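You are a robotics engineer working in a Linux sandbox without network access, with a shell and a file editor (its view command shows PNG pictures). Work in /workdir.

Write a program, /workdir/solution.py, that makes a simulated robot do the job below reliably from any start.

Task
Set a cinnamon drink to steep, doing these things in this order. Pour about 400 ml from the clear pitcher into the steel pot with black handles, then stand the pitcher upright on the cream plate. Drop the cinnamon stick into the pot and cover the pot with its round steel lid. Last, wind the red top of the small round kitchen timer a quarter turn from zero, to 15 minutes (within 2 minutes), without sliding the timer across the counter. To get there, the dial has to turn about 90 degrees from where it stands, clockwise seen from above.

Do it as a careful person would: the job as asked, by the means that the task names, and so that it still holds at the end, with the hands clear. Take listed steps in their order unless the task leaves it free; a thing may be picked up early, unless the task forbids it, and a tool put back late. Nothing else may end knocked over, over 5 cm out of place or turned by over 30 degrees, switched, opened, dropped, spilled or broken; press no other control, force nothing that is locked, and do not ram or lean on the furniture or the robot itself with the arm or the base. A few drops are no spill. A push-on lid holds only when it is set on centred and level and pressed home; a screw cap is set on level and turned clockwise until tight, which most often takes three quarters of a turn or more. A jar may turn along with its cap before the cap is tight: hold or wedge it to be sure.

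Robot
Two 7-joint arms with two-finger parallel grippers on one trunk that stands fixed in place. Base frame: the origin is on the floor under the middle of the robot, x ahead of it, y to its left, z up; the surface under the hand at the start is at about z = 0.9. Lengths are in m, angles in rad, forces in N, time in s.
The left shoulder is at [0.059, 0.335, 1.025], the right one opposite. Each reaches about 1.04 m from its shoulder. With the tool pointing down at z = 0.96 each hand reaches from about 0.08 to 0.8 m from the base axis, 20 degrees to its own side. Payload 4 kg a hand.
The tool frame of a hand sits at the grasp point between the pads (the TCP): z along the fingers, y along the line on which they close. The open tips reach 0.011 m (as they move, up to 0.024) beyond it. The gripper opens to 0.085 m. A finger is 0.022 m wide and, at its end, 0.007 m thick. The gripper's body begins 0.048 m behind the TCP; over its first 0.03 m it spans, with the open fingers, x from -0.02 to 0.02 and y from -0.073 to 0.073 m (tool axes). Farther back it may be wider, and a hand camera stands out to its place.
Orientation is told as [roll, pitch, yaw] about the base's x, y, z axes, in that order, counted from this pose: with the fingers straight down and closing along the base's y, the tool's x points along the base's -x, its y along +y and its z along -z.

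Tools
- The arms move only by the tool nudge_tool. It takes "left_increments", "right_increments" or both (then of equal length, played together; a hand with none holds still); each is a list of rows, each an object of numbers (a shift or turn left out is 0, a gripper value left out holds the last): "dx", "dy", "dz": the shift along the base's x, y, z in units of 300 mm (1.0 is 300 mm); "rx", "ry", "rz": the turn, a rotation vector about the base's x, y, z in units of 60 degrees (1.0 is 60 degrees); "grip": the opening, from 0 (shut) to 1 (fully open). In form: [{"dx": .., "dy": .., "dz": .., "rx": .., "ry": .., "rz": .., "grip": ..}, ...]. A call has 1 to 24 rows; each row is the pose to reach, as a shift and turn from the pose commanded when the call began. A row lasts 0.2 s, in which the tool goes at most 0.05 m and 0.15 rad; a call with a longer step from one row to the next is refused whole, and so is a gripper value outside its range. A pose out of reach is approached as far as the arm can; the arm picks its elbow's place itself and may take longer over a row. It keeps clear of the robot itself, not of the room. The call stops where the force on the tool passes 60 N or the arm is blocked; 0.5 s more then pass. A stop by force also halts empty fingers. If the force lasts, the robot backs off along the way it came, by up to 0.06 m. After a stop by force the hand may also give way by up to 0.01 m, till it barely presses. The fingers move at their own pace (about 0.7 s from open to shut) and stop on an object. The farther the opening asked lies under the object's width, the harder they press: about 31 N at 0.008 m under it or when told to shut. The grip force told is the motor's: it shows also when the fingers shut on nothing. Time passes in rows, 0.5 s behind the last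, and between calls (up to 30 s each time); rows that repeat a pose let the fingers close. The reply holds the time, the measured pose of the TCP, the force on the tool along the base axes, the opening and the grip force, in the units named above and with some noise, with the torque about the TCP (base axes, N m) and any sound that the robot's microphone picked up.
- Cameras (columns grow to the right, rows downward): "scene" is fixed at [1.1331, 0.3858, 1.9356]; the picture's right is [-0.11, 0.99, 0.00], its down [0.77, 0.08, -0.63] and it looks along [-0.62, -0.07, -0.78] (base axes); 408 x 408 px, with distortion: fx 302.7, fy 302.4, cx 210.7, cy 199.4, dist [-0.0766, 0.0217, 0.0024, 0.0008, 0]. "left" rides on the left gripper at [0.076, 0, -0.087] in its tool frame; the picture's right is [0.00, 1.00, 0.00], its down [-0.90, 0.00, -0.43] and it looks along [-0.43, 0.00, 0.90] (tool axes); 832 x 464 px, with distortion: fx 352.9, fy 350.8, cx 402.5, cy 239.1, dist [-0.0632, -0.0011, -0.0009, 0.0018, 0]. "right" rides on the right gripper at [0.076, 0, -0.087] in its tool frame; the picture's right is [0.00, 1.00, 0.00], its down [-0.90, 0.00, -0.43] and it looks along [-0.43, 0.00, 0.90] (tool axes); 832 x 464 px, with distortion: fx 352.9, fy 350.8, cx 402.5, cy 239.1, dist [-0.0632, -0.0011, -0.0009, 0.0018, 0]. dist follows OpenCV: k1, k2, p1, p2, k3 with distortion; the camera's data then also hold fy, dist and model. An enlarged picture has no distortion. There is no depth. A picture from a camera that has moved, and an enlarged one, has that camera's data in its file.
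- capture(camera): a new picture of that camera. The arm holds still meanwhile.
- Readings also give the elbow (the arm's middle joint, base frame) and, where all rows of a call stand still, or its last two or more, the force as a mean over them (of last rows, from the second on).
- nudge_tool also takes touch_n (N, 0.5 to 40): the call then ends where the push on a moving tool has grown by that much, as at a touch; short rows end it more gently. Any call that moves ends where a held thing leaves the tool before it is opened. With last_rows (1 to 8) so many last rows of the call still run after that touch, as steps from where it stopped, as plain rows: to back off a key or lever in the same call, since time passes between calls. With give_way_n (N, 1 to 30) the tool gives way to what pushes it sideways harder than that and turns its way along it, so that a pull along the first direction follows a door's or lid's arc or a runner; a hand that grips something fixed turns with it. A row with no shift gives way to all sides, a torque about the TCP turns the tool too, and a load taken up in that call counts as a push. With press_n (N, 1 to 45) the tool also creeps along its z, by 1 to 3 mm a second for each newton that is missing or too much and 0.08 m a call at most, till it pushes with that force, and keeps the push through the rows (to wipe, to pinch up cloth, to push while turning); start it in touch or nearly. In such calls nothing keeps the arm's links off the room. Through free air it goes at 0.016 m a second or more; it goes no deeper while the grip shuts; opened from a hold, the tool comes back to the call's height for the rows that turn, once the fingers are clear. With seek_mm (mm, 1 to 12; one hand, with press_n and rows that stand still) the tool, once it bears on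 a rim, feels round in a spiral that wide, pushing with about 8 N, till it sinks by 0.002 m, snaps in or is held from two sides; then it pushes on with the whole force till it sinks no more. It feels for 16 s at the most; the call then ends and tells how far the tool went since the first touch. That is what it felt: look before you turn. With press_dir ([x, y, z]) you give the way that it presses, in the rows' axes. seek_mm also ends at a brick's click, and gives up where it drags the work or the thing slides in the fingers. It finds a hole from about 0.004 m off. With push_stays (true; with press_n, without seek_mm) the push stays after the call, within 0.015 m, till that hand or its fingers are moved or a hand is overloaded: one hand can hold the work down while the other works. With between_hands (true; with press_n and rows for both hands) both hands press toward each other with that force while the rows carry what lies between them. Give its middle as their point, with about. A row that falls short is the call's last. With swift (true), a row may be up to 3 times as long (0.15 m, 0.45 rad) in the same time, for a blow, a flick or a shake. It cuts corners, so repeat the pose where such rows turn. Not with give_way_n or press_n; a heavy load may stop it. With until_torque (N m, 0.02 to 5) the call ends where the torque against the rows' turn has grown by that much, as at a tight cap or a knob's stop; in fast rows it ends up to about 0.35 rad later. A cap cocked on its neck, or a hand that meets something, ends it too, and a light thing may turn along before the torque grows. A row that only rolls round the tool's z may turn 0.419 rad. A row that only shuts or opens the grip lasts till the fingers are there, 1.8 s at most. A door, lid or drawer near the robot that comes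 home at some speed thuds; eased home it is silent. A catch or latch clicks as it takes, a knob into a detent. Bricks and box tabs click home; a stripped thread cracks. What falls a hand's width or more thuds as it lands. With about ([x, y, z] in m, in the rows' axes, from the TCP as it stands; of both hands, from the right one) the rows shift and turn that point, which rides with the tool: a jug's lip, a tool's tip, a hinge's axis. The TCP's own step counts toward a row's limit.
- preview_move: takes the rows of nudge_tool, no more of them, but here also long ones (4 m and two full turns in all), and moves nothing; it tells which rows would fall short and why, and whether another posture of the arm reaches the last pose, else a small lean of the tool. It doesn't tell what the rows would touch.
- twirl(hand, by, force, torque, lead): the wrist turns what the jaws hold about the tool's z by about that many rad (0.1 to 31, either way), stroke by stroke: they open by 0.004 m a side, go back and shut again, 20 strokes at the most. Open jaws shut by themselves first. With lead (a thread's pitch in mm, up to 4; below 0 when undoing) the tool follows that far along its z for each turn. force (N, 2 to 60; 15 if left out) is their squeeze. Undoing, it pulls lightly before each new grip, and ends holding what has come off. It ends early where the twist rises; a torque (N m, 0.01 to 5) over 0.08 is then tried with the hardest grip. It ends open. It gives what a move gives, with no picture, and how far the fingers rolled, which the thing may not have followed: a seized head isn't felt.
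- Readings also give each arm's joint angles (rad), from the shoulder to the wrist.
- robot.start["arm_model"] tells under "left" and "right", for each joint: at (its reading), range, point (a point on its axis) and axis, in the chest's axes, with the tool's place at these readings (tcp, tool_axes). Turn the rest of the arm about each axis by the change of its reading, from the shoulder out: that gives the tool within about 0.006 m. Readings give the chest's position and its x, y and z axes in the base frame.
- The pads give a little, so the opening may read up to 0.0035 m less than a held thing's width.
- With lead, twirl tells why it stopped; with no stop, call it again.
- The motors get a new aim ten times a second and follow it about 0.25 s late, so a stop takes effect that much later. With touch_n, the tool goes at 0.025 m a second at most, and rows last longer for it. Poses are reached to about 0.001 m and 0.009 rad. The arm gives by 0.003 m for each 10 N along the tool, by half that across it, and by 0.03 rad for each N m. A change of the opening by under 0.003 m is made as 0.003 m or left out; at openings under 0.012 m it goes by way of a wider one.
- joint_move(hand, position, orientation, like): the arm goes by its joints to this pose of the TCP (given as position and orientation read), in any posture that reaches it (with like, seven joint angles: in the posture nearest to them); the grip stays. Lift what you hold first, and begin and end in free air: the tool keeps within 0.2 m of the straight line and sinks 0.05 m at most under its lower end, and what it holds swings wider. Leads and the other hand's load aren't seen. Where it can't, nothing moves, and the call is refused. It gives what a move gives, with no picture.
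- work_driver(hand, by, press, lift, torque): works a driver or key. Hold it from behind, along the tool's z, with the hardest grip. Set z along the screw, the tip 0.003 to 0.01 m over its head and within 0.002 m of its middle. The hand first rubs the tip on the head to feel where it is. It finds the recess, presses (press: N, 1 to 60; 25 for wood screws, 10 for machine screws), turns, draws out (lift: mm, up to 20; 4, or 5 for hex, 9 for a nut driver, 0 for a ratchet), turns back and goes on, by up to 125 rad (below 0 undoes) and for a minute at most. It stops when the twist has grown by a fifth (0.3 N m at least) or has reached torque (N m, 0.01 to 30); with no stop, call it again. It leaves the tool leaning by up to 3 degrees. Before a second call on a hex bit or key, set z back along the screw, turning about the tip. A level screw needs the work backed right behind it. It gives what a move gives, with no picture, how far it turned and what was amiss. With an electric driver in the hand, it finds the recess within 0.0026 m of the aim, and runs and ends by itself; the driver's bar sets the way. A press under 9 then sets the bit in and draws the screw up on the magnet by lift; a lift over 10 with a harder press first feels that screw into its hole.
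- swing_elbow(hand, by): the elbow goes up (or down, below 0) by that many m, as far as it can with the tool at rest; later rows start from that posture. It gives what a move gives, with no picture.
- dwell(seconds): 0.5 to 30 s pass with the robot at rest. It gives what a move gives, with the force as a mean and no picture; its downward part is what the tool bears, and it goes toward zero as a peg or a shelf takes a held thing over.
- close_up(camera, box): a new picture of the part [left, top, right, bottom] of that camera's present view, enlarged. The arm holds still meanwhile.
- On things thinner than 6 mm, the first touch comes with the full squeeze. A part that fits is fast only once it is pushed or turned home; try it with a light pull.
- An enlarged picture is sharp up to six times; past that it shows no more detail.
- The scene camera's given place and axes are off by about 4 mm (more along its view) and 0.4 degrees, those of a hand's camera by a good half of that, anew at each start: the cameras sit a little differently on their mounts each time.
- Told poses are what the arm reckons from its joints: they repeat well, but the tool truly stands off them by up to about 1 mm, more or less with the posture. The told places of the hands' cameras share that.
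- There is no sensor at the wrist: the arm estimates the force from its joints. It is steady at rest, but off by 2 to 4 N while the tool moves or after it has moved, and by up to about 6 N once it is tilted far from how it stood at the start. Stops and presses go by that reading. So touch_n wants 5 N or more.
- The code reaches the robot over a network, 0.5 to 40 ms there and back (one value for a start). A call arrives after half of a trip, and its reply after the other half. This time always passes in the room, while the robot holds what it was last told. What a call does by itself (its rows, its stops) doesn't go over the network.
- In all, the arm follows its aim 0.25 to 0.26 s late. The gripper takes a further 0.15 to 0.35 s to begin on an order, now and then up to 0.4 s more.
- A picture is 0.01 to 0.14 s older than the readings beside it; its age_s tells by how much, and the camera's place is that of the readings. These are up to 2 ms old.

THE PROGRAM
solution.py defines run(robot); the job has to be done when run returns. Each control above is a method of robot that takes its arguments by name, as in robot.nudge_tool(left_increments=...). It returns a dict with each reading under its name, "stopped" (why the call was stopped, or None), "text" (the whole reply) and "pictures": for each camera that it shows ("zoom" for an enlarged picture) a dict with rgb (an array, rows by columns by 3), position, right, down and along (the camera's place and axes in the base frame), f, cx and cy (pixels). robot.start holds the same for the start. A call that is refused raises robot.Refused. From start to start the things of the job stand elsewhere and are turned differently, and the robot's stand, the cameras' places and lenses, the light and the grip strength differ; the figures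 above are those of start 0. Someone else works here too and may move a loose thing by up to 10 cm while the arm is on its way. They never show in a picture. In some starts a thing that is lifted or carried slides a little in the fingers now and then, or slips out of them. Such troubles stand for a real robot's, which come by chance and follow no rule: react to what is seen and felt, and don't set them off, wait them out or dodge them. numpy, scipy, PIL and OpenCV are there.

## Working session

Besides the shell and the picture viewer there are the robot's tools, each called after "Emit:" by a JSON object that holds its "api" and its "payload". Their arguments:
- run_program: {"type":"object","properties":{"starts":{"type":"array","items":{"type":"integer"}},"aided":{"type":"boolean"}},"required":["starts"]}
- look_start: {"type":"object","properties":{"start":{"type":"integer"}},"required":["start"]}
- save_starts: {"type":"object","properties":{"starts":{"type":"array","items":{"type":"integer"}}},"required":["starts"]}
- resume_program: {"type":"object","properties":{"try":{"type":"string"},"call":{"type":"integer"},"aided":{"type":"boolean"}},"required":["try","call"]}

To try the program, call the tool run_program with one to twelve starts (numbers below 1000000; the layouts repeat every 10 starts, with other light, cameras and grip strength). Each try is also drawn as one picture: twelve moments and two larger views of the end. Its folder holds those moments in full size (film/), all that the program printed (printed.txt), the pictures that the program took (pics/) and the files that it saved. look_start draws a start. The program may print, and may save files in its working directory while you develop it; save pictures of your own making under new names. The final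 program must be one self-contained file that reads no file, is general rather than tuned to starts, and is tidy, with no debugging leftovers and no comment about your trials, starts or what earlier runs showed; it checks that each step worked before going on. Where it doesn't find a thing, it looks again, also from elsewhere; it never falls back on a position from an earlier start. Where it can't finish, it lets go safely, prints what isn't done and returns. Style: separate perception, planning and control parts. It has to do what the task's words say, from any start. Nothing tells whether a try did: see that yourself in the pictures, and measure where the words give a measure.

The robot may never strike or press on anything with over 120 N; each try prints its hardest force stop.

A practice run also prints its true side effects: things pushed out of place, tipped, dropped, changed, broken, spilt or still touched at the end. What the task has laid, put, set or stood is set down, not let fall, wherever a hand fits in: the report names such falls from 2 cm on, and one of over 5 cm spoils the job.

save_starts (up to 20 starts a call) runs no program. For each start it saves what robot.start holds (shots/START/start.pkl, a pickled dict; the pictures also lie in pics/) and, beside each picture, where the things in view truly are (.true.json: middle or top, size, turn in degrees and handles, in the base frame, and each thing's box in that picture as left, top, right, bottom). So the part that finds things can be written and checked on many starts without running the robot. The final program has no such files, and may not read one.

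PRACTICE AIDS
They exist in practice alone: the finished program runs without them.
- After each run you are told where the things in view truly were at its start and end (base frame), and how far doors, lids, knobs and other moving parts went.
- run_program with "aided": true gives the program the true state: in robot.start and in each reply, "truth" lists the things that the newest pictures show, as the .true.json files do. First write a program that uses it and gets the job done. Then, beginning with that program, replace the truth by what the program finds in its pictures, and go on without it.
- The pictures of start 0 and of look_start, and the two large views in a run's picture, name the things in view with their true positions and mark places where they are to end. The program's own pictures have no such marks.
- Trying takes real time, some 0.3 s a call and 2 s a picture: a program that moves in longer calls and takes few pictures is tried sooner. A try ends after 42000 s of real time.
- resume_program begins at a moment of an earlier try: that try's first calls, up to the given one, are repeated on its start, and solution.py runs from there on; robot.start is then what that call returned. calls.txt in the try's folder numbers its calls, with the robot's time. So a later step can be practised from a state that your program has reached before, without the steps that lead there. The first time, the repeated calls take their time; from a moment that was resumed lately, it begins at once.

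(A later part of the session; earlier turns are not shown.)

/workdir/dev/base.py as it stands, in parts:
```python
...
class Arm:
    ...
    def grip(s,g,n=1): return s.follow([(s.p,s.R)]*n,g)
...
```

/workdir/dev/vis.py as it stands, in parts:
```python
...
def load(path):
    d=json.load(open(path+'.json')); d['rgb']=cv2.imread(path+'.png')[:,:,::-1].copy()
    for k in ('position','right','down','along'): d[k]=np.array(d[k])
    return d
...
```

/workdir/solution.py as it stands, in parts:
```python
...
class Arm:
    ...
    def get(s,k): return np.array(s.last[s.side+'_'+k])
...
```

View /workdir/pics/allscene.png

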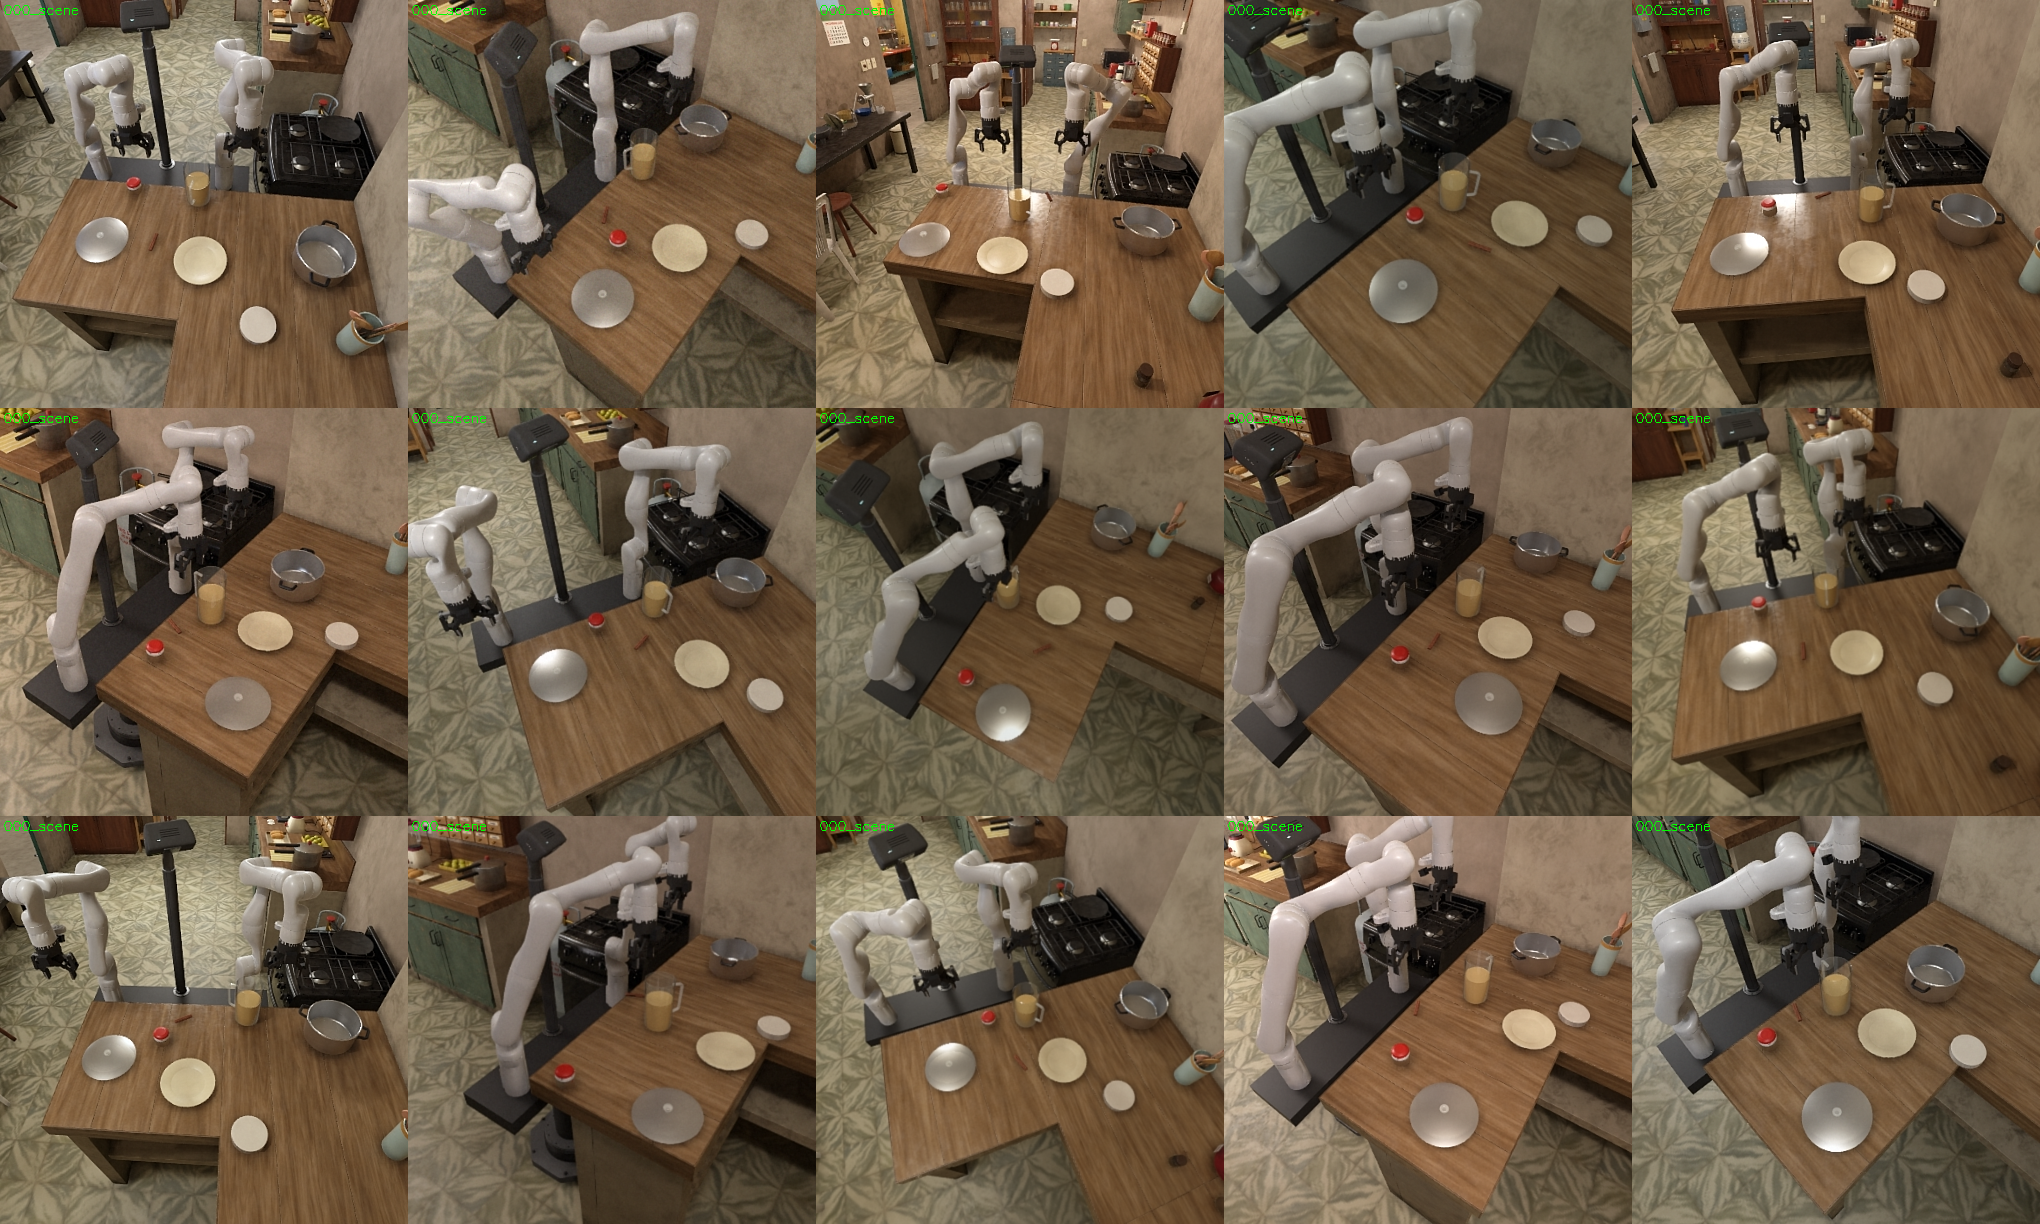

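```bash
cd /workdir; python3 - <<'E'
import pickle,numpy as np
np.set_printoptions(precision=3,suppress=True,linewidth=160)
for s in [0,1,2,4,5,6,7,8,9,10,11,12,14,15,16,17,18,19]:
    d=pickle.load(open(f'shots/{s}/start.pkl','rb'))
    print(s,np.array(d['left_position']),np.array(d['left_orientation']),np.array(d['left_joint angles']),'|',np.array(d['right_position']),np.array(d['right_joint angles']))
d=pickle.load(open('shots/0/start.pkl','rb'))
print(d.keys())
for side in('left','right'):
    m=d['arm_model'][side]
    for k in m: print(k,np.array(m[k]))
E
sed -n 1,60p runs/008_start9/printed.txt | cut -c1-330; ls runs/008_start9 runs/008_start9/pics
```

```text
0 [0.352 0.414 1.219] [0. 0. 0.] [-0.101 -0.003  0.185  1.307  0.002  1.838 -2.857] | [0.375 0.032 1.219] [ 0.866  0.476  0.031  0.667 -0.016  1.997  2.299]
1 [0.311 0.445 1.219] [ 0.     0.002 -0.002] [-0.445 -0.063 -0.01   1.365  0.     1.841 -2.705] | [ 0.374 -0.336  1.218] [ 1.883 -0.41   1.257  1.307  0.415  1.936  2.646]
2 [0.335 0.315 1.219] [ 0.     0.    -0.002] [ 1.759 -0.41   1.044  1.393  0.379  1.939  2.531] | [ 0.376 -0.012  1.219] [ 0.915  0.374  0.251  0.838 -0.101  1.937  2.426]
4 [0.349 0.416 1.219] [ 0.     0.    -0.002] [-0.103 -0.01   0.19   1.312  0.002  1.838 -2.847] | [0.376 0.02  1.219] [ 0.833  0.45  -0.003  0.712  0.002  1.979  2.306]
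5 [0.333 0.43  1.219] [ 0.     0.002 -0.002] [-0.298 -0.031  0.054  1.335  0.002  1.84  -2.787] | [0.376 0.013 1.219] [ 0.817  0.431 -0.014  0.744  0.007  1.967  2.316]
6 [0.343 0.307 1.219] [ 0.     0.    -0.002] [ 1.094 -0.115  0.878  1.372  0.093  1.843  2.948] | [ 0.376 -0.013  1.22 ] [ 0.915  0.374  0.253  0.838 -0.101  1.937  2.426]
7 [0.334 0.429 1.219] [0. 0. 0.] [-0.276 -0.031  0.072  1.333  0.002  1.838 -2.794] | [ 0.374 -0.335  1.219] [ 1.363  0.251  1.84   1.307 -0.257  1.89  -2.74 ]
8 [0.296 0.456 1.219] [0. 0. 0.] [-0.586 -0.082 -0.08   1.381 -0.007  1.843 -2.637] | [0.369 0.067 1.218] [ 0.904  0.56  -0.005  0.527  0.003  2.051  2.236]
9 [0.295 0.456 1.218] [-0.002  0.002 -0.002] [-0.476 -0.086  0.019  1.386  0.002  1.843 -2.646] | [0.374 0.038 1.219] [ 0.862  0.494 -0.002  0.639  0.     2.009  2.279]
10 [0.302 0.348 1.245] [ 0.     0.002 -0.002] [-0.867 -0.138 -0.613  1.311 -0.084  1.943 -2.911] | [0.37  0.066 1.218] [ 0.902  0.56  -0.005  0.527  0.003  2.051  2.236]
11 [0.329 0.433 1.219] [0.    0.    0.002] [-0.316 -0.038  0.052  1.34   0.002  1.838 -2.773] | [ 0.374 -0.335  1.219] [ 1.443  0.171  1.784  1.309 -0.175  1.864 -2.848]
12 [0.314 0.337 1.258] [0.003 0.    0.002] [ 1.602 -0.363  0.976  1.276  0.34   2.053  2.642] | [0.376 0.007 1.218] [ 0.82   0.417  0.012  0.766 -0.005  1.958  2.33 ]
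14 [0.306 0.343 1.219] [ 0.    -0.002 -0.002] [-1.222 -0.209 -0.831  1.405 -0.162  1.873 -2.789] | [0.376 0.015 1.22 ] [ 0.822  0.438 -0.01   0.73   0.005  1.97   2.311]
15 [0.291 0.356 1.254] [0. 0. 0.] [-1.429 -0.244 -0.859  1.286 -0.204  2.009 -2.644] | [0.375 0.019 1.219] [ 0.84   0.447  0.014  0.717 -0.007  1.977  2.313]
16 [0.287 0.243 1.259] [ 0.     0.    -0.002] [ 1.267 -0.175  0.677  1.286  0.119  1.99   2.594] | [ 0.376 -0.     1.219] [ 0.429  0.511 -0.909  0.764  0.44   2.004  2.065]
17 [0.252 0.385 1.249] [ 0.    -0.001  0.002] [-0.869 -0.232 -0.365  1.377 -0.091  1.977 -2.667] | [ 0.374 -0.336  1.129] [-1.211  0.471 -1.801  1.567  0.459  1.677  2.578]
18 [0.334 0.428 1.219] [0. 0. 0.] [-0.225 -0.031  0.12   1.335  0.003  1.838 -2.796] | [ 0.374 -0.335  1.129] [-1.883 -0.321 -1.389  1.569 -0.316  1.628 -2.658]
19 [0.308 0.448 1.219] [0. 0. 0.] [-0.391 -0.07   0.052  1.37   0.003  1.841 -2.697] | [0.376 0.012 1.219] [ 0.815  0.429 -0.012  0.745  0.005  1.965  2.318]
dict_keys(['stopped', 'text', 'clock', 'left_position', 'left_orientation', 'left_contact_force', 'left_ft_torque', 'left_opening', 'left_grip_force', 'left_joint angles', 'left_elbow', 'right_position', 'right_orientation', 'right_contact_force', 'right_ft_torque', 'right_opening', 'right_grip_force', 'right_joint angles', 'right_elbow', 'chest position', 'chest axes', 'pictures', 'arm_model'])
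at [-0.101 -0.004  0.184  1.308  0.001  1.837 -2.857]
range [[-3.054  3.054]
 [-2.199  2.199]
 [-3.054  3.054]
 [ 0.035  2.531]
 [-3.054  3.054]
 [-2.042  2.042]
 [-3.054  3.054]]
point [[ 0.06   0.33  -0.128]
 [ 0.059  0.335  0.   ]
 [ 0.058  0.342  0.21 ]
 [ 0.059  0.335  0.421]
 [ 0.254  0.386  0.476]
 [ 0.352  0.414  0.504]
 [ 0.352  0.414  0.336]]
axis [[ 0.     0.    -1.   ]
 [-0.101  0.995  0.   ]
 [-0.004 -0.     1.   ]
 [-0.281  0.96  -0.001]
 [ 0.926  0.271  0.264]
 [-0.281  0.96   0.   ]
 [ 0.001  0.    -1.   ]]
slides [False False False False False False False]
tcp [0.352 0.414 0.194]
tool_axes [[-1.    -0.001 -0.001]
 [-0.001  1.     0.   ]
 [ 0.001  0.    -1.   ]]
at [ 0.865  0.477  0.032  0.666 -0.016  1.997  2.298]
range [[-3.054  3.054]
 [-2.199  2.199]
 [-3.054  3.054]
 [ 0.035  2.531]
 [-3.054  3.054]
 [-2.042  2.042]
 [-3.054  3.054]]
point [[ 0.06  -0.33  -0.128]
 [ 0.064 -0.334  0.   ]
 [ 0.132 -0.264  0.187]
 [ 0.19  -0.186  0.374]
 [ 0.311 -0.04   0.46 ]
 [ 0.375  0.032  0.504]
 [ 0.375  0.032  0.337]]
axis [[ 0.     0.     1.   ]
 [-0.761  0.648  0.   ]
 [-0.298 -0.349 -0.888]
 [-0.742  0.67  -0.015]
 [-0.605 -0.679 -0.415]
 [-0.747  0.665 -0.   ]
 [-0.001 -0.001  1.   ]]
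slides [False False False False False False False]
tcp [0.375 0.032 0.195]
tool_axes [[-1.     0.    -0.001]
 [ 0.     1.     0.001]
 [ 0.001  0.001 -1.   ]]
goto [0.4  0.4  1.25] [-0.19  0.13  0.02  1.05 -0.    1.95  0.21]
 -> t 9.0 p [0.3999 0.4    1.25  ] dp [-0.1  0.   0. ] dR [-0.    0.17  0.02] F [ 0.9 -0.8  0.2] T [ 0.11  0.06 -0.02] op 0.0851 gf 0.1 q [-0.216  0.136 -0.012  1.051  0.002  1.958  0.206] stop None
[0.41236512 0.37040799 0.9       ]
[[ 0.5        0.8660254  0.       ]
 [ 0.8660254 -0.5        0.       ]
 [ 0.         0.        -1.       ]]
goto [0.459 0.344 1.174] [-0.07  0.21 -0.04  1.21  0.01  1.72 -1.02]
 -> t 13.3 p [0.4591 0.3436 1.174 ] dp [ 0.4 -0.1 -0. ] dR [-0.16 -0.04  0.02] F [-0.6  0.  -1.3] T [-0.07 -0.07  0.11] op 0.0851 gf 0.0 q [-0.051  0.213 -0.016  1.208  0.002  1.723 -1.011] stop None
gripped t 22.2 p [0.4585 0.3446 1.0737] dp [-0.2  0.9 -0.3] dR [ 0.31  0.88 -0.32] F [0.  4.2 1. ] T [ 0.01  0.46 -0.14] op 0.0057 gf 23.5 q [-0.047  0.225 -0.016  1.511  0.009  1.422 -1.011] stop None
up t 26.9 p [0.4591 0.3439 1.1142] dp [0.4 0.2 0.2] dR [0.16 0.04 0.02] F [  0.4   0.5 -11.2] T [-0.37 -0.47  0.07] op 0.0057 gf 23.9 q [-0.045  0.204 -0.012  1.408  0.005  1.531 -1.014] stop None
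    up [0.416, 0.387, 1.038] -84.0 tilt 2 [0.935, 1.141]
s2 t 32.5 p [0.6114 0.6002 1.1626] dp [ 0.6  0.2 -0.1] dR [-0.11  0.12 -0.18] F [ -0.7  -0.5 -11.1] T [-0.05 -0.25  0.09] op 0.0057 gf 24.5 q [-0.471  0.534  0.175  0.826 -0.286  1.501 -0.979] stop None
s3 t 38.6 p [0.6509 0.7924 1.1734] dp [ -8.9 -50.6  -6.4] dR [-0.    4.19  0.1 ] F [ -1.7   0.2 -10.5] T [-0.08 -0.05  0.22] op 0.0057 gf 23.7 q [-0.846  0.979  0.08   0.037 -0.536  1.669 -0.876] stop None
    s3 [0.645, 0.808, 1.077] -59.0 tilt 37 [0.945, 1.21]
52 t 42.4 p [0.6379 0.7925 1.1545] dp [ -9.4 -50.5  -5. ] dR [ 0.    4.22 -0.01] F [ -3.6  -0.9 -11.6] T [-0.11 -0.11  0.06] op 0.0057 gf 24.1 q [-0.941  0.681 -0.033  0.857 -0.688  1.126 -0.501] stop None
[]
52 t 47.0 p [0.6379 0.7924 1.1546] dp [ -9.4 -50.6  -4.9] dR [ 0.    4.22 -0.01] F [ -3.7  -1.  -11.9] T [-0.13 -0.13  0.06] op 0.0057 gf 23.3 q [-0.941  0.681 -0.033  0.857 -0.688  1.126 -0.501] stop None
    52 [0.653, 0.808, 1.06] -64.0 tilt 49 [0.928, 1.191]
58 t 49.9 p [0.6303 0.7924 1.1496] dp [ -9.2 -50.6  -3.6] dR [-0.01  3.91  0.22] F [ -2.3  -1.8 -10.9] T [0.09 0.27 0.31] op 0.0057 gf 23.5 q [-1.023  0.637 -0.115  1.042 -0.812  0.99  -0.328] stop None
[]
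58 t 54.5 p [0.6298 0.7928 1.1483] dp [ -9.7 -50.2  -4.9] dR [-0.01  3.91  0.22] F [ -2.9  -1.5 -12.1] T [0.07 0.12 0.29] op 0.0057 gf 23.7 q [-1.025  0.639 -0.115  1.044 -0.812  0.988 -0.326] stop None
    58 [0.655, 0.808, 1.056] -67.0 tilt 55 [0.927, 1.185]
62 t 57.7 p [0.6239 0.7928 1.1442] dp [-10.  -50.2  -4.4] dR [-0.13  3.73  0.33] F [ -2.9  -1.7 -11.1] T [-0.26  0.23  0.24] op 0.0057 gf 23.9 q [-1.091  0.623 -0.182  1.152 -0.913  0.915 -0.188] stop None
[]
62 t 62.3 p [0.624  0.7926 1.1444] dp [ -9.9 -50.4  -4.2] dR [-0.01  3.73  0.22] F [ -1.7   0.  -10.2] T [-0.36  0.45  0.03] op 0.0057 gf 23.4 q [-1.089  0.623 -0.182  1.152 -0.913  0.915 -0.188] stop None
    62 [0.656, 0.808, 1.054] -69.0 tilt 59 [0.927, 1.18]
66 t 65.2 p [0.618  0.7924 1.1449] dp [ -9.9 -50.6  -3.6] dR [ 0.12  4.18 -0.12] F [-2.2 -1.4 -9.6] T [0.02 0.58 0.31] op 0.0057 gf 24.0 q [-1.147  0.62  -0.236  1.218 -0.997  0.883 -0.073] stop None
[]
66 t 69.8 p [0.618  0.7925 1.1452] dp [ -9.9 -50.5  -3.3] dR [ 0.12  4.06 -0.12] F [-2.3 -1.6 -9.1] T [0.02 0.55 0.31] op 0.0057 gf 24.0 q [-1.147  0.62  -0.236  1.218 -0.997  0.883 -0.073] stop None
    66 [0.656, 0.808, 1.057] -71.0 tilt 63 [0.933, 1.181]
70 t 72.8 p [0.6124 0.7925 1.1452] dp [ -9.1 -50.5  -2.9] dR [-0.01  4.4   0.22] F [-3.7 -1.2 -7.8] T [-0.06  0.54  0.27] op 0.0057 gf 23.8 q [-1.206  0.62  -0.295  1.29  -1.096  0.846  0.052] stop None
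[]
70 t 77.3 p [0.6124 0.7923 1.1452] dp [ -9.1 -50.7  -2.9] dR [-0.01  4.28  0.22] F [-3.7 -1.4 -7.2] T [-0.06  0.54  0.29] op 0.0057 gf 23.5 q [-1.208  0.62  -0.295  1.292 -1.096  0.846  0.052] stop None
    70 [0.656, 0.808, 1.06] -73.0 tilt 67 [0.939, 1.18]
up t 95.5 p [0.4495 0.2931 1.1108] dp [ -9.2 -50.6  -3.2] dR [ 1.91  3.07 -0.09] F [ 0.8  1.5 -7.9] T [-0.39 -0.29  0.08] op 0.0057 gf 23.9 q [ 0.12   0.227  0.01   1.393  0.024  1.58  -1.155] stop None
    up [0.402, 0.339, 1.038] -84.0 tilt 2 [0.936, 1.14]
runs/008_start9:
calls.txt
film
film.png
pics
printed.txt
solution.py

runs/008_start9/pics:
000_left.json
000_left.png
000_right.json
000_right.png
000_scene.json
000_scene.png
003_scene.json
003_scene.png
007_left.json
007_left.png
012_left.json
012_left.png
016_scene.json
016_scene.png
017_left.json
017_left.png
020_left.json
020_left.png
024_scene.json
024_scene.png
025_left.json
025_left.png
027_left.json
027_left.png
028_zoom.json
028_zoom.png
031_scene.json
031_scene.png
033_left.json
033_left.png
034_zoom.json
034_zoom.png
037_scene.json
037_scene.png
039_left.json
039_left.png
040_zoom.json
040_zoom.png
043_scene.json
043_scene.png
045_left.json
045_left.png
046_zoom.json
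046_zoom.png
049_scene.json
049_scene.png
051_left.json
051_left.png
052_zoom.json
052_zoom.png
055_scene.json
055_scene.png
061_left.json
061_left.png
063_scene.json
063_scene.png
064_left.json
064_left.png
067_left.json
067_left.png
071_left.json
071_left.png
072_zoom.json
072_zoom.png
```

```bash
mkdir -p /workdir/src; cd /workdir; cat > src/10_common.py <<'E'
"""Set a cinnamon drink to steep.

Pour 400 ml from the pitcher into the pot, stand the pitcher on the plate, put the
cinnamon stick into the pot, cover the pot and wind the timer to 15 minutes.

The file has four parts: perception (pictures to places), planning (places to arm
routes), control (routes to robot calls) and the job, which ties them together.
Lengths are in m and angles in rad; a pose is a 4x4 matrix in the base frame.
"""
from dataclasses import dataclass, field

import cv2
import numpy as np
from scipy.optimize import brentq, least_squares
from scipy.spatial.transform import Rotation

# ======================================================================================
# The things and the hand
# ======================================================================================

COUNTER_Z = 0.9

PITCHER_HEIGHT = 0.2
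PITCHER_FLOOR = 0.004
PITCHER_FOOT_RADIUS, PITCHER_RIM_RADIUS = 0.050, 0.055
PITCHER_WALL = 0.0024
PITCHER_HANDLE_REACH = 0.085

POT_RADIUS, POT_HEIGHT, POT_HANDLE_REACH = 0.103, 0.108, 0.143
PLATE_RADIUS, PLATE_HEIGHT, PLATE_FLOOR = 0.100, 0.018, 0.004
LID_RADIUS, LID_EDGE, LID_FLANGE, KNOB_RADIUS, KNOB_HEIGHT = 0.106, 0.007, 0.005, 0.014, 0.0345
STICK_LENGTH, STICK_WIDTH, STICK_HEIGHT = 0.080, 0.016, 0.010
TIMER_RADIUS, TIMER_BASE_HEIGHT, TIMER_HEIGHT = 0.031, 0.034, 0.062

FULL_OPENING = 0.085
FINGER_REACH = 0.024
DEG = np.pi / 180


class Trouble(Exception):
    """A step did not go as it should."""


# ======================================================================================
# Geometry
# ======================================================================================

def wrap(angle):
    return (angle + np.pi) % (2 * np.pi) - np.pi


def turn(x=0.0, y=0.0, z=0.0):
    """Poses that only turn, by rotation vectors whose parts may be arrays."""
    vectors = np.stack(np.broadcast_arrays(x, y, z), -1).astype(float)
    poses = np.tile(np.eye(4), vectors.shape[:-1] + (1, 1))
    matrices = Rotation.from_rotvec(vectors.reshape(-1, 3)).as_matrix()
    poses[..., :3, :3] = matrices.reshape(vectors.shape[:-1] + (3, 3))
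    return poses


def shift(x=0.0, y=0.0, z=0.0):
    """Poses that only shift, by amounts that may be arrays."""
    vectors = np.stack(np.broadcast_arrays(x, y, z), -1)
    poses = np.tile(np.eye(4), vectors.shape[:-1] + (1, 1))
    poses[..., :3, 3] = vectors
    return poses


def inverse(pose):
    return np.linalg.inv(pose)


def carry(pose, points):
    """Points (..., n, 3) given in the frame of a pose, in the frame outside it."""
    return points @ np.swapaxes(pose[..., :3, :3], -1, -2) + pose[..., None, :3, 3]


def rotation_vector(matrices):
    vectors = Rotation.from_matrix(matrices[..., :3, :3].reshape(-1, 3, 3)).as_rotvec()
    return vectors.reshape(matrices.shape[:-2] + (3,))


def turn_between(a, b):
    """The rotation vector, in base axes, that takes pose a to pose b."""
    return rotation_vector(b[..., :3, :3] @ np.swapaxes(a[..., :3, :3], -1, -2))


def ring(radius, height, angles):
    angles = np.asarray(angles, float)
    return np.stack(np.broadcast_arrays(radius * np.cos(angles), radius * np.sin(angles), height), -1)


def all_round(count):
    return np.arange(count) * 2 * np.pi / count


def heading(vector):
    return np.arctan2(vector[..., 1], vector[..., 0])


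DOWN = turn(x=np.pi)


@dataclass
class Thing:
    """Where a thing stands: the middle of its foot and the way its handle or length points."""
    x: float
    y: float
    z: float = COUNTER_Z
    yaw: float = 0.0

    @property
    def xy(self):
        return np.array([self.x, self.y])

    @property
    def pose(self):
        return shift(self.x, self.y, self.z) @ turn(z=self.yaw)


@dataclass
class Room:
    """What is known of the counter: the things on it and the wall beside it."""
    things: dict = field(default_factory=dict)
    wall_y: float = np.inf


def pitcher_radius(height):
    """The outer radius of the pitcher at a height over its foot."""
    return PITCHER_FOOT_RADIUS + (PITCHER_RIM_RADIUS - PITCHER_FOOT_RADIUS) * height / PITCHER_HEIGHT


def volume_under(level, tilt=0.0):
    """Millilitres under a surface that meets the pitcher's lower wall at the given level."""
    heights = PITCHER_FLOOR + (np.arange(200) + 0.5) / 200 * (level - PITCHER_FLOOR)
    radii = pitcher_radius(heights) - PITCHER_WALL
    edge = pitcher_radius(level) - PITCHER_WALL - (level - heights) / np.tan(max(tilt, 1e-6))
    cut = np.clip(edge / radii, -1, 1)
    areas = radii ** 2 * (np.arccos(cut) - cut * np.sqrt(1 - cut ** 2))
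    return 1e6 * areas.mean() * (level - PITCHER_FLOOR)


def tilt_that_keeps(volume):
    """The tilt at which the pitcher holds just this many millilitres."""
    return brentq(lambda tilt: volume_under(PITCHER_HEIGHT, tilt) - max(volume, 5), 1e-3, 88.5 * DEG)


E
cat > src/30_planning.py <<'E'
# ======================================================================================
# Planning
# ======================================================================================

JOINT_MARGIN = 0.06
CLEARANCE = 0.008
MAST = (0.0, 0.0, 0.0, 0.06, 0.0, 1.7)
MAST_HEAD = (0.02, 0.0, 0.0, 0.13, 1.48, 1.7)

# Balls (x, y, z, radius) that cover the hand, in the tool frame.
HAND_BALLS = np.array([
    [0, 0, 0.008, 0.016], [0, 0.03, -0.02, 0.02], [0, -0.03, -0.02, 0.02],
    [0, 0.048, -0.065, 0.027], [0, -0.048, -0.065, 0.027], [0, 0, -0.075, 0.03],
    [0, 0, -0.125, 0.048], [0, 0, -0.185, 0.05], [0, 0, -0.245, 0.05],
    [0.078, 0, -0.105, 0.035], [0.06, 0, -0.165, 0.04]])


def balls(centres, radius):
    centres = np.reshape(centres, (-1, 3))
    return np.column_stack([centres, np.full(len(centres), radius)])


# Balls that cover each thing that is carried, in its own frame.
LOAD_BALLS = {
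    "pitcher": np.vstack([
        *(balls([0, 0, height], pitcher_radius(height)) for height in (0.052, 0.083, 0.114, 0.145)),
        balls(ring(0.036, 0.015, all_round(8)), 0.017), balls(ring(0.040, 0.184, all_round(8)), 0.017),
        balls([[PITCHER_HANDLE_REACH, 0, height] for height in (0.06, 0.093, 0.127, 0.16)], 0.014)]),
    "lid": np.vstack([balls(ring(0.094, 0.012, all_round(16)), 0.014), balls([0, 0, 0.02], 0.02)]),
    "stick": balls([[along, 0, 0.005] for along in (-0.033, 0, 0.033)], 0.009)}


def solids(name, thing):
    """Upright tubes (x, y, inner radius, outer radius, bottom, top) that cover a thing."""
    def tube(along, inner, outer, bottom, top):
        x, y = thing.xy + along * np.array([np.cos(thing.yaw), np.sin(thing.yaw)])
        return x, y, inner, outer, thing.z + bottom, thing.z + top

    return {
        "pitcher": [tube(0, 0, PITCHER_RIM_RADIUS, 0, PITCHER_HEIGHT), tube(0.07, 0, 0.024, 0.04, 0.176)],
        "pot": [tube(0, POT_RADIUS - 0.004, POT_RADIUS, 0, POT_HEIGHT),
                tube(0.098, 0, 0.056, 0.075, 0.1), tube(-0.098, 0, 0.056, 0.075, 0.1)],
        "plate": [tube(0, 0, PLATE_RADIUS, 0, PLATE_HEIGHT)],
        "lid": [tube(0, 0, LID_RADIUS, 0, 0.02), tube(0, 0, KNOB_RADIUS, 0, 0.04)],
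        "stick": [tube(along, 0, 0.015, 0, STICK_HEIGHT) for along in (-0.027, 0, 0.027)],
        "timer": [tube(0, 0, TIMER_RADIUS, 0, TIMER_HEIGHT)],
        "disc": [tube(0, 0, 0.062, 0, 0.026)],
        "crock": [tube(0, 0, 0.052, 0, 0.17), tube(0, 0, 0.09, 0.17, 0.22), tube(0, 0, 0.125, 0.22, 0.3)],
    }[name]


class Chain:
    """The kinematics of one arm; every method takes many postures at once."""

    def __init__(self, start, side):
        model = start["arm_model"][side]
        chest = shift(*start["chest position"])
        chest[:3, :3] = np.transpose(start["chest axes"])
        self.home = np.array(model["at"])
        self.low, self.high = np.transpose(model["range"])
        self.points = carry(chest, np.array(model["point"]))
        axes = np.array(model["axis"]) @ chest[:3, :3].T
        self.axes = axes / np.linalg.norm(axes, axis=1, keepdims=True)
        self.cross = np.cross(np.eye(3), self.axes[:, None])
        tool = shift(*model["tcp"])
        tool[:3, :3] = Rotation.from_matrix(np.transpose(model["tool_axes"])).as_matrix()
        self.tool = chest @ tool
        self.shoulder = self.points[1]

    def forward(self, q):
        """The tool's pose, and a point and the axis of each joint."""
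        frame = np.tile(np.eye(4), (len(q), 1, 1))
        points, axes = np.zeros((2, len(q), 7, 3))
        for j, angle in enumerate((q - self.home).T[:, :, None, None]):
            matrix = frame[:, :3, :3]
            points[:, j] = matrix @ self.points[j] + frame[:, :3, 3]
            axes[:, j] = matrix @ self.axes[j]
            cross = self.cross[j]
            matrix = matrix @ (np.eye(3) + np.sin(angle) * cross + (1 - np.cos(angle)) * (cross @ cross))
            frame[:, :3, :3] = matrix
            frame[:, :3, 3] = points[:, j] - matrix @ self.points[j]
        return frame @ self.tool, points, axes

    def follow(self, q, poses, rounds=2):
        """The least change of the joints toward the poses, as the robot's own rows make it."""
        for _ in range(rounds):
            tool, points, axes = self.forward(q)
            error = np.hstack([poses[..., :3, 3] - tool[:, :3, 3], 0.3 * turn_between(tool, poses)])
            rates = np.concatenate([np.cross(axes, tool[:, None, :3, 3] - points), 0.3 * axes], 2)
            damped = np.swapaxes(rates, 1, 2) @ rates + 1e-4 * np.eye(6)
            step = (rates @ np.linalg.solve(damped, error[..., None]))[..., 0]
            q = q + step * 0.4 / np.abs(step).max(1, keepdims=True).clip(0.4)
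        return q, np.linalg.norm(error, axis=1)

    def margin(self, q):
        return np.minimum(q - self.low, self.high - q)

    def easy_posture(self, pose):
        """A posture for the pose with the elbow high and every joint far from its ends."""
        seeds = np.random.default_rng(0).uniform(self.low, self.high, (300, 7))
        q, error = self.follow(seeds, pose, 40)
        q = wrap(q)
        ease = self.margin(q).min(1).clip(max=0.4) + 2 * self.forward(q)[1][:, 3, 2]
        ease -= 0.1 * np.abs(q[:, [2, 4]]).sum(1)
        usable = (error < 1e-3) & (self.margin(q).min(1) > 0)
        return q[np.where(usable, ease, -np.inf).argmax()] if usable.any() else None

    def body(self, q):
        """Balls that cover the arm and its hand."""
        tool, points, _ = self.forward(q)
        shoulder, elbow, wrist = points[:, 1], points[:, 3], points[:, 5]
        links = [a + (b - a) * part for a, b in ((shoulder, elbow), (elbow, wrist))
                 for part in (0.25, 0.5, 0.75, 1.0)]
        centres = np.concatenate([np.stack(links, 1), carry(tool, HAND_BALLS[:, :3])], 1)
        return centres, np.r_[np.full(len(links), 0.058), HAND_BALLS[:, 3]]

    def to_polar(self, poses):
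        """Poses as radius, bearing, height, twist and swing about the shoulder."""
        out = poses[..., :2, 3] - self.shoulder[:2]
        upright = poses @ DOWN
        twist = np.arctan2(upright[..., 1, 0] - upright[..., 0, 1], upright[..., 0, 0] + upright[..., 1, 1])
        swing = rotation_vector(turn(z=-twist) @ upright)
        return np.stack([np.linalg.norm(out, axis=-1), heading(out), poses[..., 2, 3],
                         wrap(twist - heading(out)), swing[..., 0], swing[..., 1]], -1)

    def from_polar(self, polar):
        radius, bearing, height, twist, swing_x, swing_y = np.moveaxis(polar, -1, 0)
        place = shift(self.shoulder[0] + radius * np.cos(bearing),
                      self.shoulder[1] + radius * np.sin(bearing), height)
        return place @ turn(z=twist + bearing) @ turn(swing_x, swing_y) @ DOWN

    @staticmethod
    def extent(a, b):
        """About how far the tool goes and turns between two polar poses."""
        change = b - a
        sweep = np.maximum(a[..., 0], b[..., 0]) * change[..., 1]
        way = np.sqrt(change[..., 0] ** 2 + sweep ** 2 + change[..., 2] ** 2)
        swing = np.linalg.norm(change[..., 4:], axis=-1)
        return way, np.hypot(change[..., 1] + change[..., 3], swing) + 0.2 * swing


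class Search:
    """Many routes for one arm, grown leg by leg; those that fail are dropped on the way.

    Each route has a value under each name in `choice`: what was chosen for it by `branch`
    and whatever is stored with `note`.
    """

    def __init__(self, chain, q, pose, room, others):
        self.chain, self.room = chain, room
        self.fixed = [MAST, MAST_HEAD] + [(x, y, 0, r + 0.02, z - r, z + r) for x, y, z, r in others]
        self.load = None
        self.choice = {"q": q[None], "keys": chain.to_polar(pose)[None, None], "cost": np.zeros(1)}

    def __getitem__(self, name):
        return self.choice[name]

    def __len__(self):
        return len(self["cost"])

    def note(self, **values):
        self.choice.update(values)

    def select(self, rows):
        self.choice = {name: values[rows] for name, values in self.choice.items()}

    def branch(self, **options):
        for name, values in options.items():
            count = len(self)
            self.select(np.repeat(np.arange(count), len(values)))
            self.choice[name] = np.array(values)[np.tile(np.arange(len(values)), count)]

    def charge(self, cost):
        self.choice["cost"] = self["cost"] + cost

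    def keep(self, count):
        self.select(np.argsort(self["cost"])[:count])

    def hold(self, name, grip):
        """From here on the hand carries a thing; grip is the tool's pose in its frame."""
        self.load = name
        self.note(grip=np.broadcast_to(grip, (len(self), 4, 4)))

    def mark(self, name):
        """Remember under a name how many key poses the routes have so far."""
        self.note(**{name: np.full(len(self), self["keys"].shape[1])})

    def go(self, poses, touching=()):
        """One leg to these poses; the things named in `touching` are no obstacles on it."""
        if len(self):
            self._leg(self.chain.to_polar(np.broadcast_to(poses, (len(self), 4, 4))), touching)

    def travel(self, poses, arches):
        """Legs to these poses, over the best of some arches (least height, most radius)."""
        if not len(self):
            return
        self.note(goal=self.chain.to_polar(np.broadcast_to(poses, (len(self), 4, 4))),
                  origin=self["keys"][:, -1], parent=np.arange(len(self)))
        self.branch(arch=arches)
        for part in (0.15, 0.85):
            via = self["origin"] + part * (self["goal"] - self["origin"])
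            via[:, 2] = np.maximum(via[:, 2], self["arch"][:, 0])
            via[:, 0] = np.minimum(via[:, 0], self["arch"][:, 1])
            self._leg(via, ())
        self._leg(self["goal"], ())
        self.keep(len(self))
        self.select(np.unique(self["parent"], return_index=True)[1])

    def best(self):
        """The values of the cheapest route, or None."""
        if len(self):
            row = self["cost"].argmin()
            return {name: values[row] for name, values in self.choice.items()}
        return None

    def _leg(self, goal, touching):
        if not len(self):
            return
        self.note(keys=np.concatenate([self["keys"], goal[:, None]], 1), worry=np.zeros(len(self)))
        way, angle = self.chain.extent(self["keys"][:, -2], goal)
        steps = int(max(way.max() / 0.035, angle.max() / 0.2)) + 1
        tubes = np.array(self.fixed + [tube for name, thing in self.room.things.items()
                                       if name != self.load and name not in touching
                                       for tube in solids(name, thing)], np.float32)
        for part in np.arange(1, steps + 1) / steps:
            start, end = self["keys"][:, -2], self["keys"][:, -1]
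            poses = self.chain.from_polar(start + part * (end - start))
            q, error = self.chain.follow(self["q"], poses, 3)
            room = self._clearance(q, poses, tubes, "counter" not in touching)
            margin = self.chain.margin(q)
            worry = (2 * (1 - room / 0.05).clip(0) ** 2 + 3 * (1 - margin.min(1) / 0.4).clip(0) ** 2
                     + 2 * (1 - margin[:, 3] / 0.6).clip(0) ** 2 + (1 - np.abs(q[:, 5]) / 0.4).clip(0))
            self.charge(0.08 * np.linalg.norm(q - self["q"], axis=1))
            self.note(q=q, worry=np.maximum(self["worry"], worry))
            self.select((error < 2e-3) & (margin.min(1) > JOINT_MARGIN) & (room > CLEARANCE))
            if not len(self):
                return
        self.charge(0.5 * self["worry"])

    def _clearance(self, q, poses, tubes, counter):
        centres, radii = self.chain.body(q)
        if self.load:
            load = LOAD_BALLS[self.load]
            centres = np.concatenate([centres, carry(poses @ inverse(self["grip"]), load[:, :3])], 1)
            radii = np.r_[radii, load[:, 3]]
        gap = self.room.wall_y - 0.01 - centres[..., 1]
        if counter:
            gap = np.minimum(gap, centres[..., 2] - COUNTER_Z)
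        x, y, z = np.moveaxis(centres.astype(np.float32), -1, 0)
        for tube_x, tube_y, inner, outer, bottom, top in tubes:
            out = np.hypot(x - tube_x, y - tube_y)
            beside = np.maximum(out - outer, inner - out).clip(0)
            gap = np.minimum(gap, np.hypot(beside, np.maximum(z - top, bottom - z).clip(0)))
        return (gap - radii).min(1)


EMPTY_ARCHES = [(0, 1), (1.08, 0.6), (1.17, 0.5), (1.25, 0.42)]
PITCHER_ARCHES = [(0, 1), (1.16, 0.56), (1.22, 0.45)]
RIM_GRIP_DEPTH = 0.027
LIFT = 0.045


def rim_grip(around, side, lean):
    """The tool in the pitcher's frame, pinching the wall at an angle from the handle."""
    height = PITCHER_HEIGHT - RIM_GRIP_DEPTH
    wall = turn(z=around) @ shift(pitcher_radius(height) - PITCHER_WALL / 2, 0, height)
    return wall @ turn(z=side * np.pi / 2) @ DOWN @ turn(y=lean)


def knob_grip(around, lean):
    """The tool in the lid's frame, with the knob between the middles of the pads."""
    return turn(z=around) @ shift(z=KNOB_HEIGHT) @ DOWN @ turn(y=lean) @ shift(0.003, 0, -0.013)


def stick_grip(around, lean):
    """The tool in the stick's frame, with the fingertips just off the counter."""
    lowest = FINGER_REACH * np.cos(lean) + 0.011 * np.abs(np.sin(lean))
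    return turn(z=around) @ shift(-0.02 * np.sin(lean), 0, lowest + 0.002) @ DOWN @ turn(y=lean)


def add_pick(search, name, hover):
    """Legs down to the grip noted in the search and up again with the thing."""
    pose = search.room.things[name].pose
    search.travel(shift(z=hover) @ pose @ search["grip"], EMPTY_ARCHES)
    search.mark("over")
    search.go(pose @ search["grip"], (name, "counter"))
    search.mark("gripped")
    search.hold(name, search["grip"])
    search.go(shift(z=LIFT) @ pose @ search["grip"], ("counter",))


def add_put(search, spot, onto, arches):
    """Legs that set the carried thing down on a spot, turned in whichever way suits."""
    search.branch(put_yaw=all_round(18))
    search.note(put=shift(*spot) @ turn(z=search["put_yaw"]) @ search["grip"])
    search.travel(shift(z=LIFT - 0.01) @ search["put"], arches)
    search.mark("over_spot")
    search.go(shift(z=-0.008) @ search["put"], (onto, "counter"))


def pour_pose(pot, grip, way, aside, tilt):
    """The tool's pose with the pitcher tilted toward `way` and its lip low over the pot."""
    overhang = 0.062
    lip = shift(pot.x, pot.y, pot.z + POT_HEIGHT + overhang / np.tan(tilt) + 0.016) @ turn(z=way)
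    lip = lip @ shift(overhang - np.sqrt(POT_RADIUS ** 2 - aside ** 2), aside) @ turn(y=tilt)
    lip_side = heading(-grip[..., :2, 3])
    return lip @ shift(-PITCHER_RIM_RADIUS, 0, -PITCHER_HEIGHT) @ turn(z=-lip_side) @ grip


def add_pour(search, first_tilt, last_tilt):
    """Legs that bring the pitcher to the pot and tilt it as far as the pour may need."""
    pot = search.room.things["pot"]
    search.branch(way=all_round(24), aside=(-0.025, 0.0, 0.025))
    search.charge(15 * np.abs(search["aside"]))

    def pose(tilt):
        return pour_pose(pot, search["grip"], search["way"], search["aside"], tilt)

    wrist = carry(pose(first_tilt), np.array([[0, 0, -0.31]]))[:, 0]
    search.select(np.linalg.norm(wrist - search.chain.shoulder, axis=1) < 0.735)
    search.branch(entry=[(-0.12, 0, 0), (-0.04, 0.14, 0), (-0.04, -0.14, 0), (0.05, 0, 0.05)])
    aside = turn(z=search["way"]) @ shift(*search["entry"].T) @ turn(z=-search["way"])
    search.travel(aside @ pose(first_tilt), PITCHER_ARCHES)
    search.go(pose(first_tilt))
    search.mark("at_pot")
    for tilt in np.linspace(first_tilt, last_tilt, 5)[1:]:
        search.go(pose(tilt))


E
cat > dev/plantest.py <<'E'
import sys,pickle,json,time,glob
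exec(open('/workdir/src/10_common.py').read()); exec(open('/workdir/src/30_planning.py').read())
np.set_printoptions(precision=3,suppress=True,linewidth=170)
def true_things(s):
    T={}
    for f in glob.glob(f'/workdir/shots/{s}/pics/*.true.json')+glob.glob(f'/workdir/shots/{s+10}/pics/*.true.json'):
        for t in json.load(open(f))['things']: T.setdefault(t['name'],t)
    return T
def true_room(s):
    T=true_things(s); R=Room()
    for n,k in dict(pitcher='plastic pitcher',pot='steel pot',plate='plastic plate',stick='cinnamon stick',lid='steel pot lid',timer='kitchen timer',disc='pitcher lid',crock='utensil crock').items():
        if k not in T: continue
        t=T[k]; x,y,_=t['centre']; yaw=t['yaw']*DEG
        if n=='pitcher':
            d=turn(z=yaw)[:2,:2]@[0.0195,-0.002]; x+=d[0]; y+=d[1]; yaw+=170*DEG
        R.things[n]=Thing(x,y,0.9,yaw)
    return R
if __name__=='__main__':
    for s in [0,1,2,4,5,6,7,8,9]:
        print(s,{k:np.round(v.xy,2).tolist() for k,v in true_room(s).things.items() if k in('disc','crock','pot')})
    for v in (1100,1000,900,800,700,600,500,400,300,200): print(v,tilt_that_keeps(v)/DEG)
    print([ (l,round(volume_under(l))) for l in (.1,.118,.13,.15,.2)])
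E
python3 dev/plantest.py; grep -h -i -E "crock|spoon" runs/*/printed.txt | head
```

```text
0 {'pot': [0.56, 0.73]}
1 {'pot': [0.34, 0.66]}
2 {'pot': [0.47, 0.65]}
4 {'pot': [0.55, 0.83]}
5 {'pot': [0.61, 0.67]}
6 {'pot': [0.55, 0.45]}
7 {'pot': [0.37, 0.68]}
8 {'pot': [0.6, 0.78]}
9 {'pot': [0.52, 0.84]}
1100 45.62126385698149
1000 51.56259603120287
900 56.350555616180365
800 60.24093046448793
700 63.43961081235245
600 66.29485086058436
500 69.11602348864717
400 72.00986984254195
300 75.06217135295994
200 78.39111001453384
[(0.1, 721), (0.118, 865), (0.13, 961), (0.15, 1126), (0.2, 1550)]
```

```bash
cd /workdir; cat > src/40_control.py <<'E'
# ======================================================================================
# Control
# ======================================================================================

MOST_ROWS = 24
ROW_SHIFT_UNIT, ROW_TURN_UNIT = 0.3, 60 * DEG

# The most that the tool shifts and turns in one row.
BRISK, STEADY, GENTLE = (0.045, 0.13), (0.028, 0.09), (0.012, 0.05)


class Arm:
    """One arm: its readings, and its moves as calls to the robot."""

    def __init__(self, robot, side):
        self.robot, self.side = robot, side
        self.chain = Chain(robot.start, side)
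        self.reply = robot.start
        self.aim = self.pose

    def reading(self, name):
        return np.array(self.reply[f"{self.side}_{name}"])

    @property
    def pose(self):
        pose = shift(*self.reading("position"))
        upright = Rotation.from_euler("xyz", self.reading("orientation")).as_matrix()
        pose[:3, :3] = upright @ np.diag([-1, 1, -1])
        return pose

    @property
    def q(self):
        return self.reading("joint angles")

    @property
    def opening(self):
        return float(self.reading("opening"))

    def balls(self):
        centres, radii = self.chain.body(self.q[None])
        return np.column_stack([centres[0], radii])

    def rows(self, poses, **more):
        shifts = (poses[:, :3, 3] - self.aim[:3, 3]) / ROW_SHIFT_UNIT
        turns = turn_between(self.aim, poses) / ROW_TURN_UNIT
        return [dict(zip(("dx", "dy", "dz", "rx", "ry", "rz"), map(float, row)), **more)
                for row in np.hstack([shifts, turns])]

    def nudge(self, poses, grip=None, **options):
        """Play the poses as one call; tells whether a touch that was asked for ended it."""
        more = {} if grip is None else {"grip": float(np.clip(grip / FULL_OPENING, 0, 1))}
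        rows = self.rows(poses, **more)
        self.reply = self.robot.nudge_tool(**{f"{self.side}_increments": rows}, **options)
        stopped, short = self.reply["stopped"], "out of reach" in self.reply["text"]
        self.aim = self.pose if stopped or short or "press_n" in options else poses[-1]
        touched = bool(stopped) and "as much as was asked" in stopped
        if stopped and not touched:
            raise Trouble(f"the {self.side} arm stopped: {stopped}")
        if short and np.linalg.norm(self.pose[:3, 3] - poses[-1, :3, 3]) > 0.004:
            raise Trouble(f"the {self.side} arm fell short of its pose")
        return touched

    def run(self, keys, pace=BRISK, grip=None):
        """Go through polar key poses, easing in and out of each."""
        pieces, here = [], self.chain.to_polar(self.aim)
        for key in keys:
            way, angle = self.chain.extent(here, key)
            count = 1.5 * max(way / pace[0], angle / pace[1])
            if way > 2e-4 or angle > 2e-3:
                cuts = int(count / MOST_ROWS) + 1
                time = np.linspace(0, 1, int(count / cuts) + 2)[1:]
                for cut in range(cuts):
                    parts = (cut + time ** 2 * (3 - 2 * time)) / cuts
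                    pieces.append(self.chain.from_polar(here + parts[:, None] * (key - here)))
            here = key
        while pieces:
            poses = pieces.pop(0)
            while pieces and len(poses) + len(pieces[0]) <= MOST_ROWS:
                poses = np.concatenate([poses, pieces.pop(0)])
            self.nudge(poses, grip)

    def move(self, pose, pace=GENTLE, grip=None):
        self.run([self.chain.to_polar(pose)], pace, grip)

    def set_grip(self, opening):
        self.nudge(self.aim[None], opening)

    def lower_to_touch(self, depth, force):
        """Go straight down in small rows till something bears; tells whether it did."""
        count = min(MOST_ROWS, int(depth / 0.0015) + 1)
        return self.nudge(shift(z=-np.linspace(0, depth, count + 1)[1:]) @ self.aim, touch_n=force)

    def dwell(self, seconds):
        self.reply = self.robot.dwell(seconds=float(seconds))

    def reaches(self, poses):
        """Whether the robot itself expects to reach all these poses in turn."""
        answer = self.robot.preview_move(**{f"{self.side}_increments": self.rows(poses)})
        return "fall short" not in answer["text"]

    def take_posture(self, pose):
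        """Go by the joints to a pose in free air, into an easy posture."""
        angles = Rotation.from_matrix(pose[:3, :3] @ np.diag([-1, 1, -1])).as_euler("xyz")
        self.reply = self.robot.joint_move(
            hand=self.side, position=pose[:3, 3].tolist(), orientation=angles.tolist(),
            like=self.chain.easy_posture(pose).tolist())
        self.aim = self.pose if self.reply["stopped"] else pose


E
cat > dev/x_survey.py <<'E'
def run(robot):
    import sys; sys.stdout=open('log.txt','w')
    np.set_printoptions(precision=3,suppress=True,linewidth=170)
    L,Q=Arm(robot,'left'),Arm(robot,'right'); room=Room(wall_y=0.88); log=[]
    def view(A,r,b,z,tw,lean):
        return A.chain.from_polar(np.array([r,b*DEG,z,tw*DEG,-lean*DEG*np.sin(tw*DEG),-lean*DEG*np.cos(tw*DEG)]))
    def goto(A,B,pose):
        S=Search(A.chain,A.q,A.aim,room,B.balls()); S.travel(pose,EMPTY_ARCHES); b=S.best()
        if b is None: print('NO ROUTE',A.side); return False
        A.run(b['keys'][1:]); print(A.side,b['cost'],A.q,A.q-b['q'],A.reply['clock'],'right_position' in A.reply,'left_position' in A.reply); return True
    def shot(c,tag):
        p=robot.capture(camera=c); log.append(dict(tag=tag,cam=c,pic=p['pictures'][c],truth=p.get('truth'),L=(L.q,L.aim,L.opening),R=(Q.q,Q.aim,Q.opening)))
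    for A in (Q,L):
        if A.aim[2,3]<1.2: A.move(shift(z=1.22-A.aim[2,3])@A.aim,BRISK)
    Q.take_posture(view(Q,0.42,-5,1.28,0,30)); print(Q.q,Q.reply['clock']); shot('right','s')
    L.take_posture(view(L,0.45,35,1.28,0,40)); print(L.q,L.reply['clock']); shot('left','s')
    for v in [(0.42,40,1.28,-70,20),(0.42,20,1.28,70,25)]:
        if goto(Q,L,view(Q,*v)): shot('right','s')
    goto(Q,L,view(Q,0.25,-15,1.27,70,0)@turn(y=65*DEG)); shot('right','park'); shot('scene','s')
    for v in [(0.45,15,1.28,-70,25),(0.42,-10,1.28,70,25),(0.45,-45,1.28,0,35)]:
        if goto(L,Q,view(L,*v)): shot('left','s')
    shot('scene','s')
    pickle.dump(dict(start=robot.start,log=log),open('log.pkl','wb')); sys.stdout.flush()
E
(cat src/10_common.py src/30_planning.py src/40_control.py; echo "import pickle"; cat dev/x_survey.py) > solution.py
```

```text
(no output)
```

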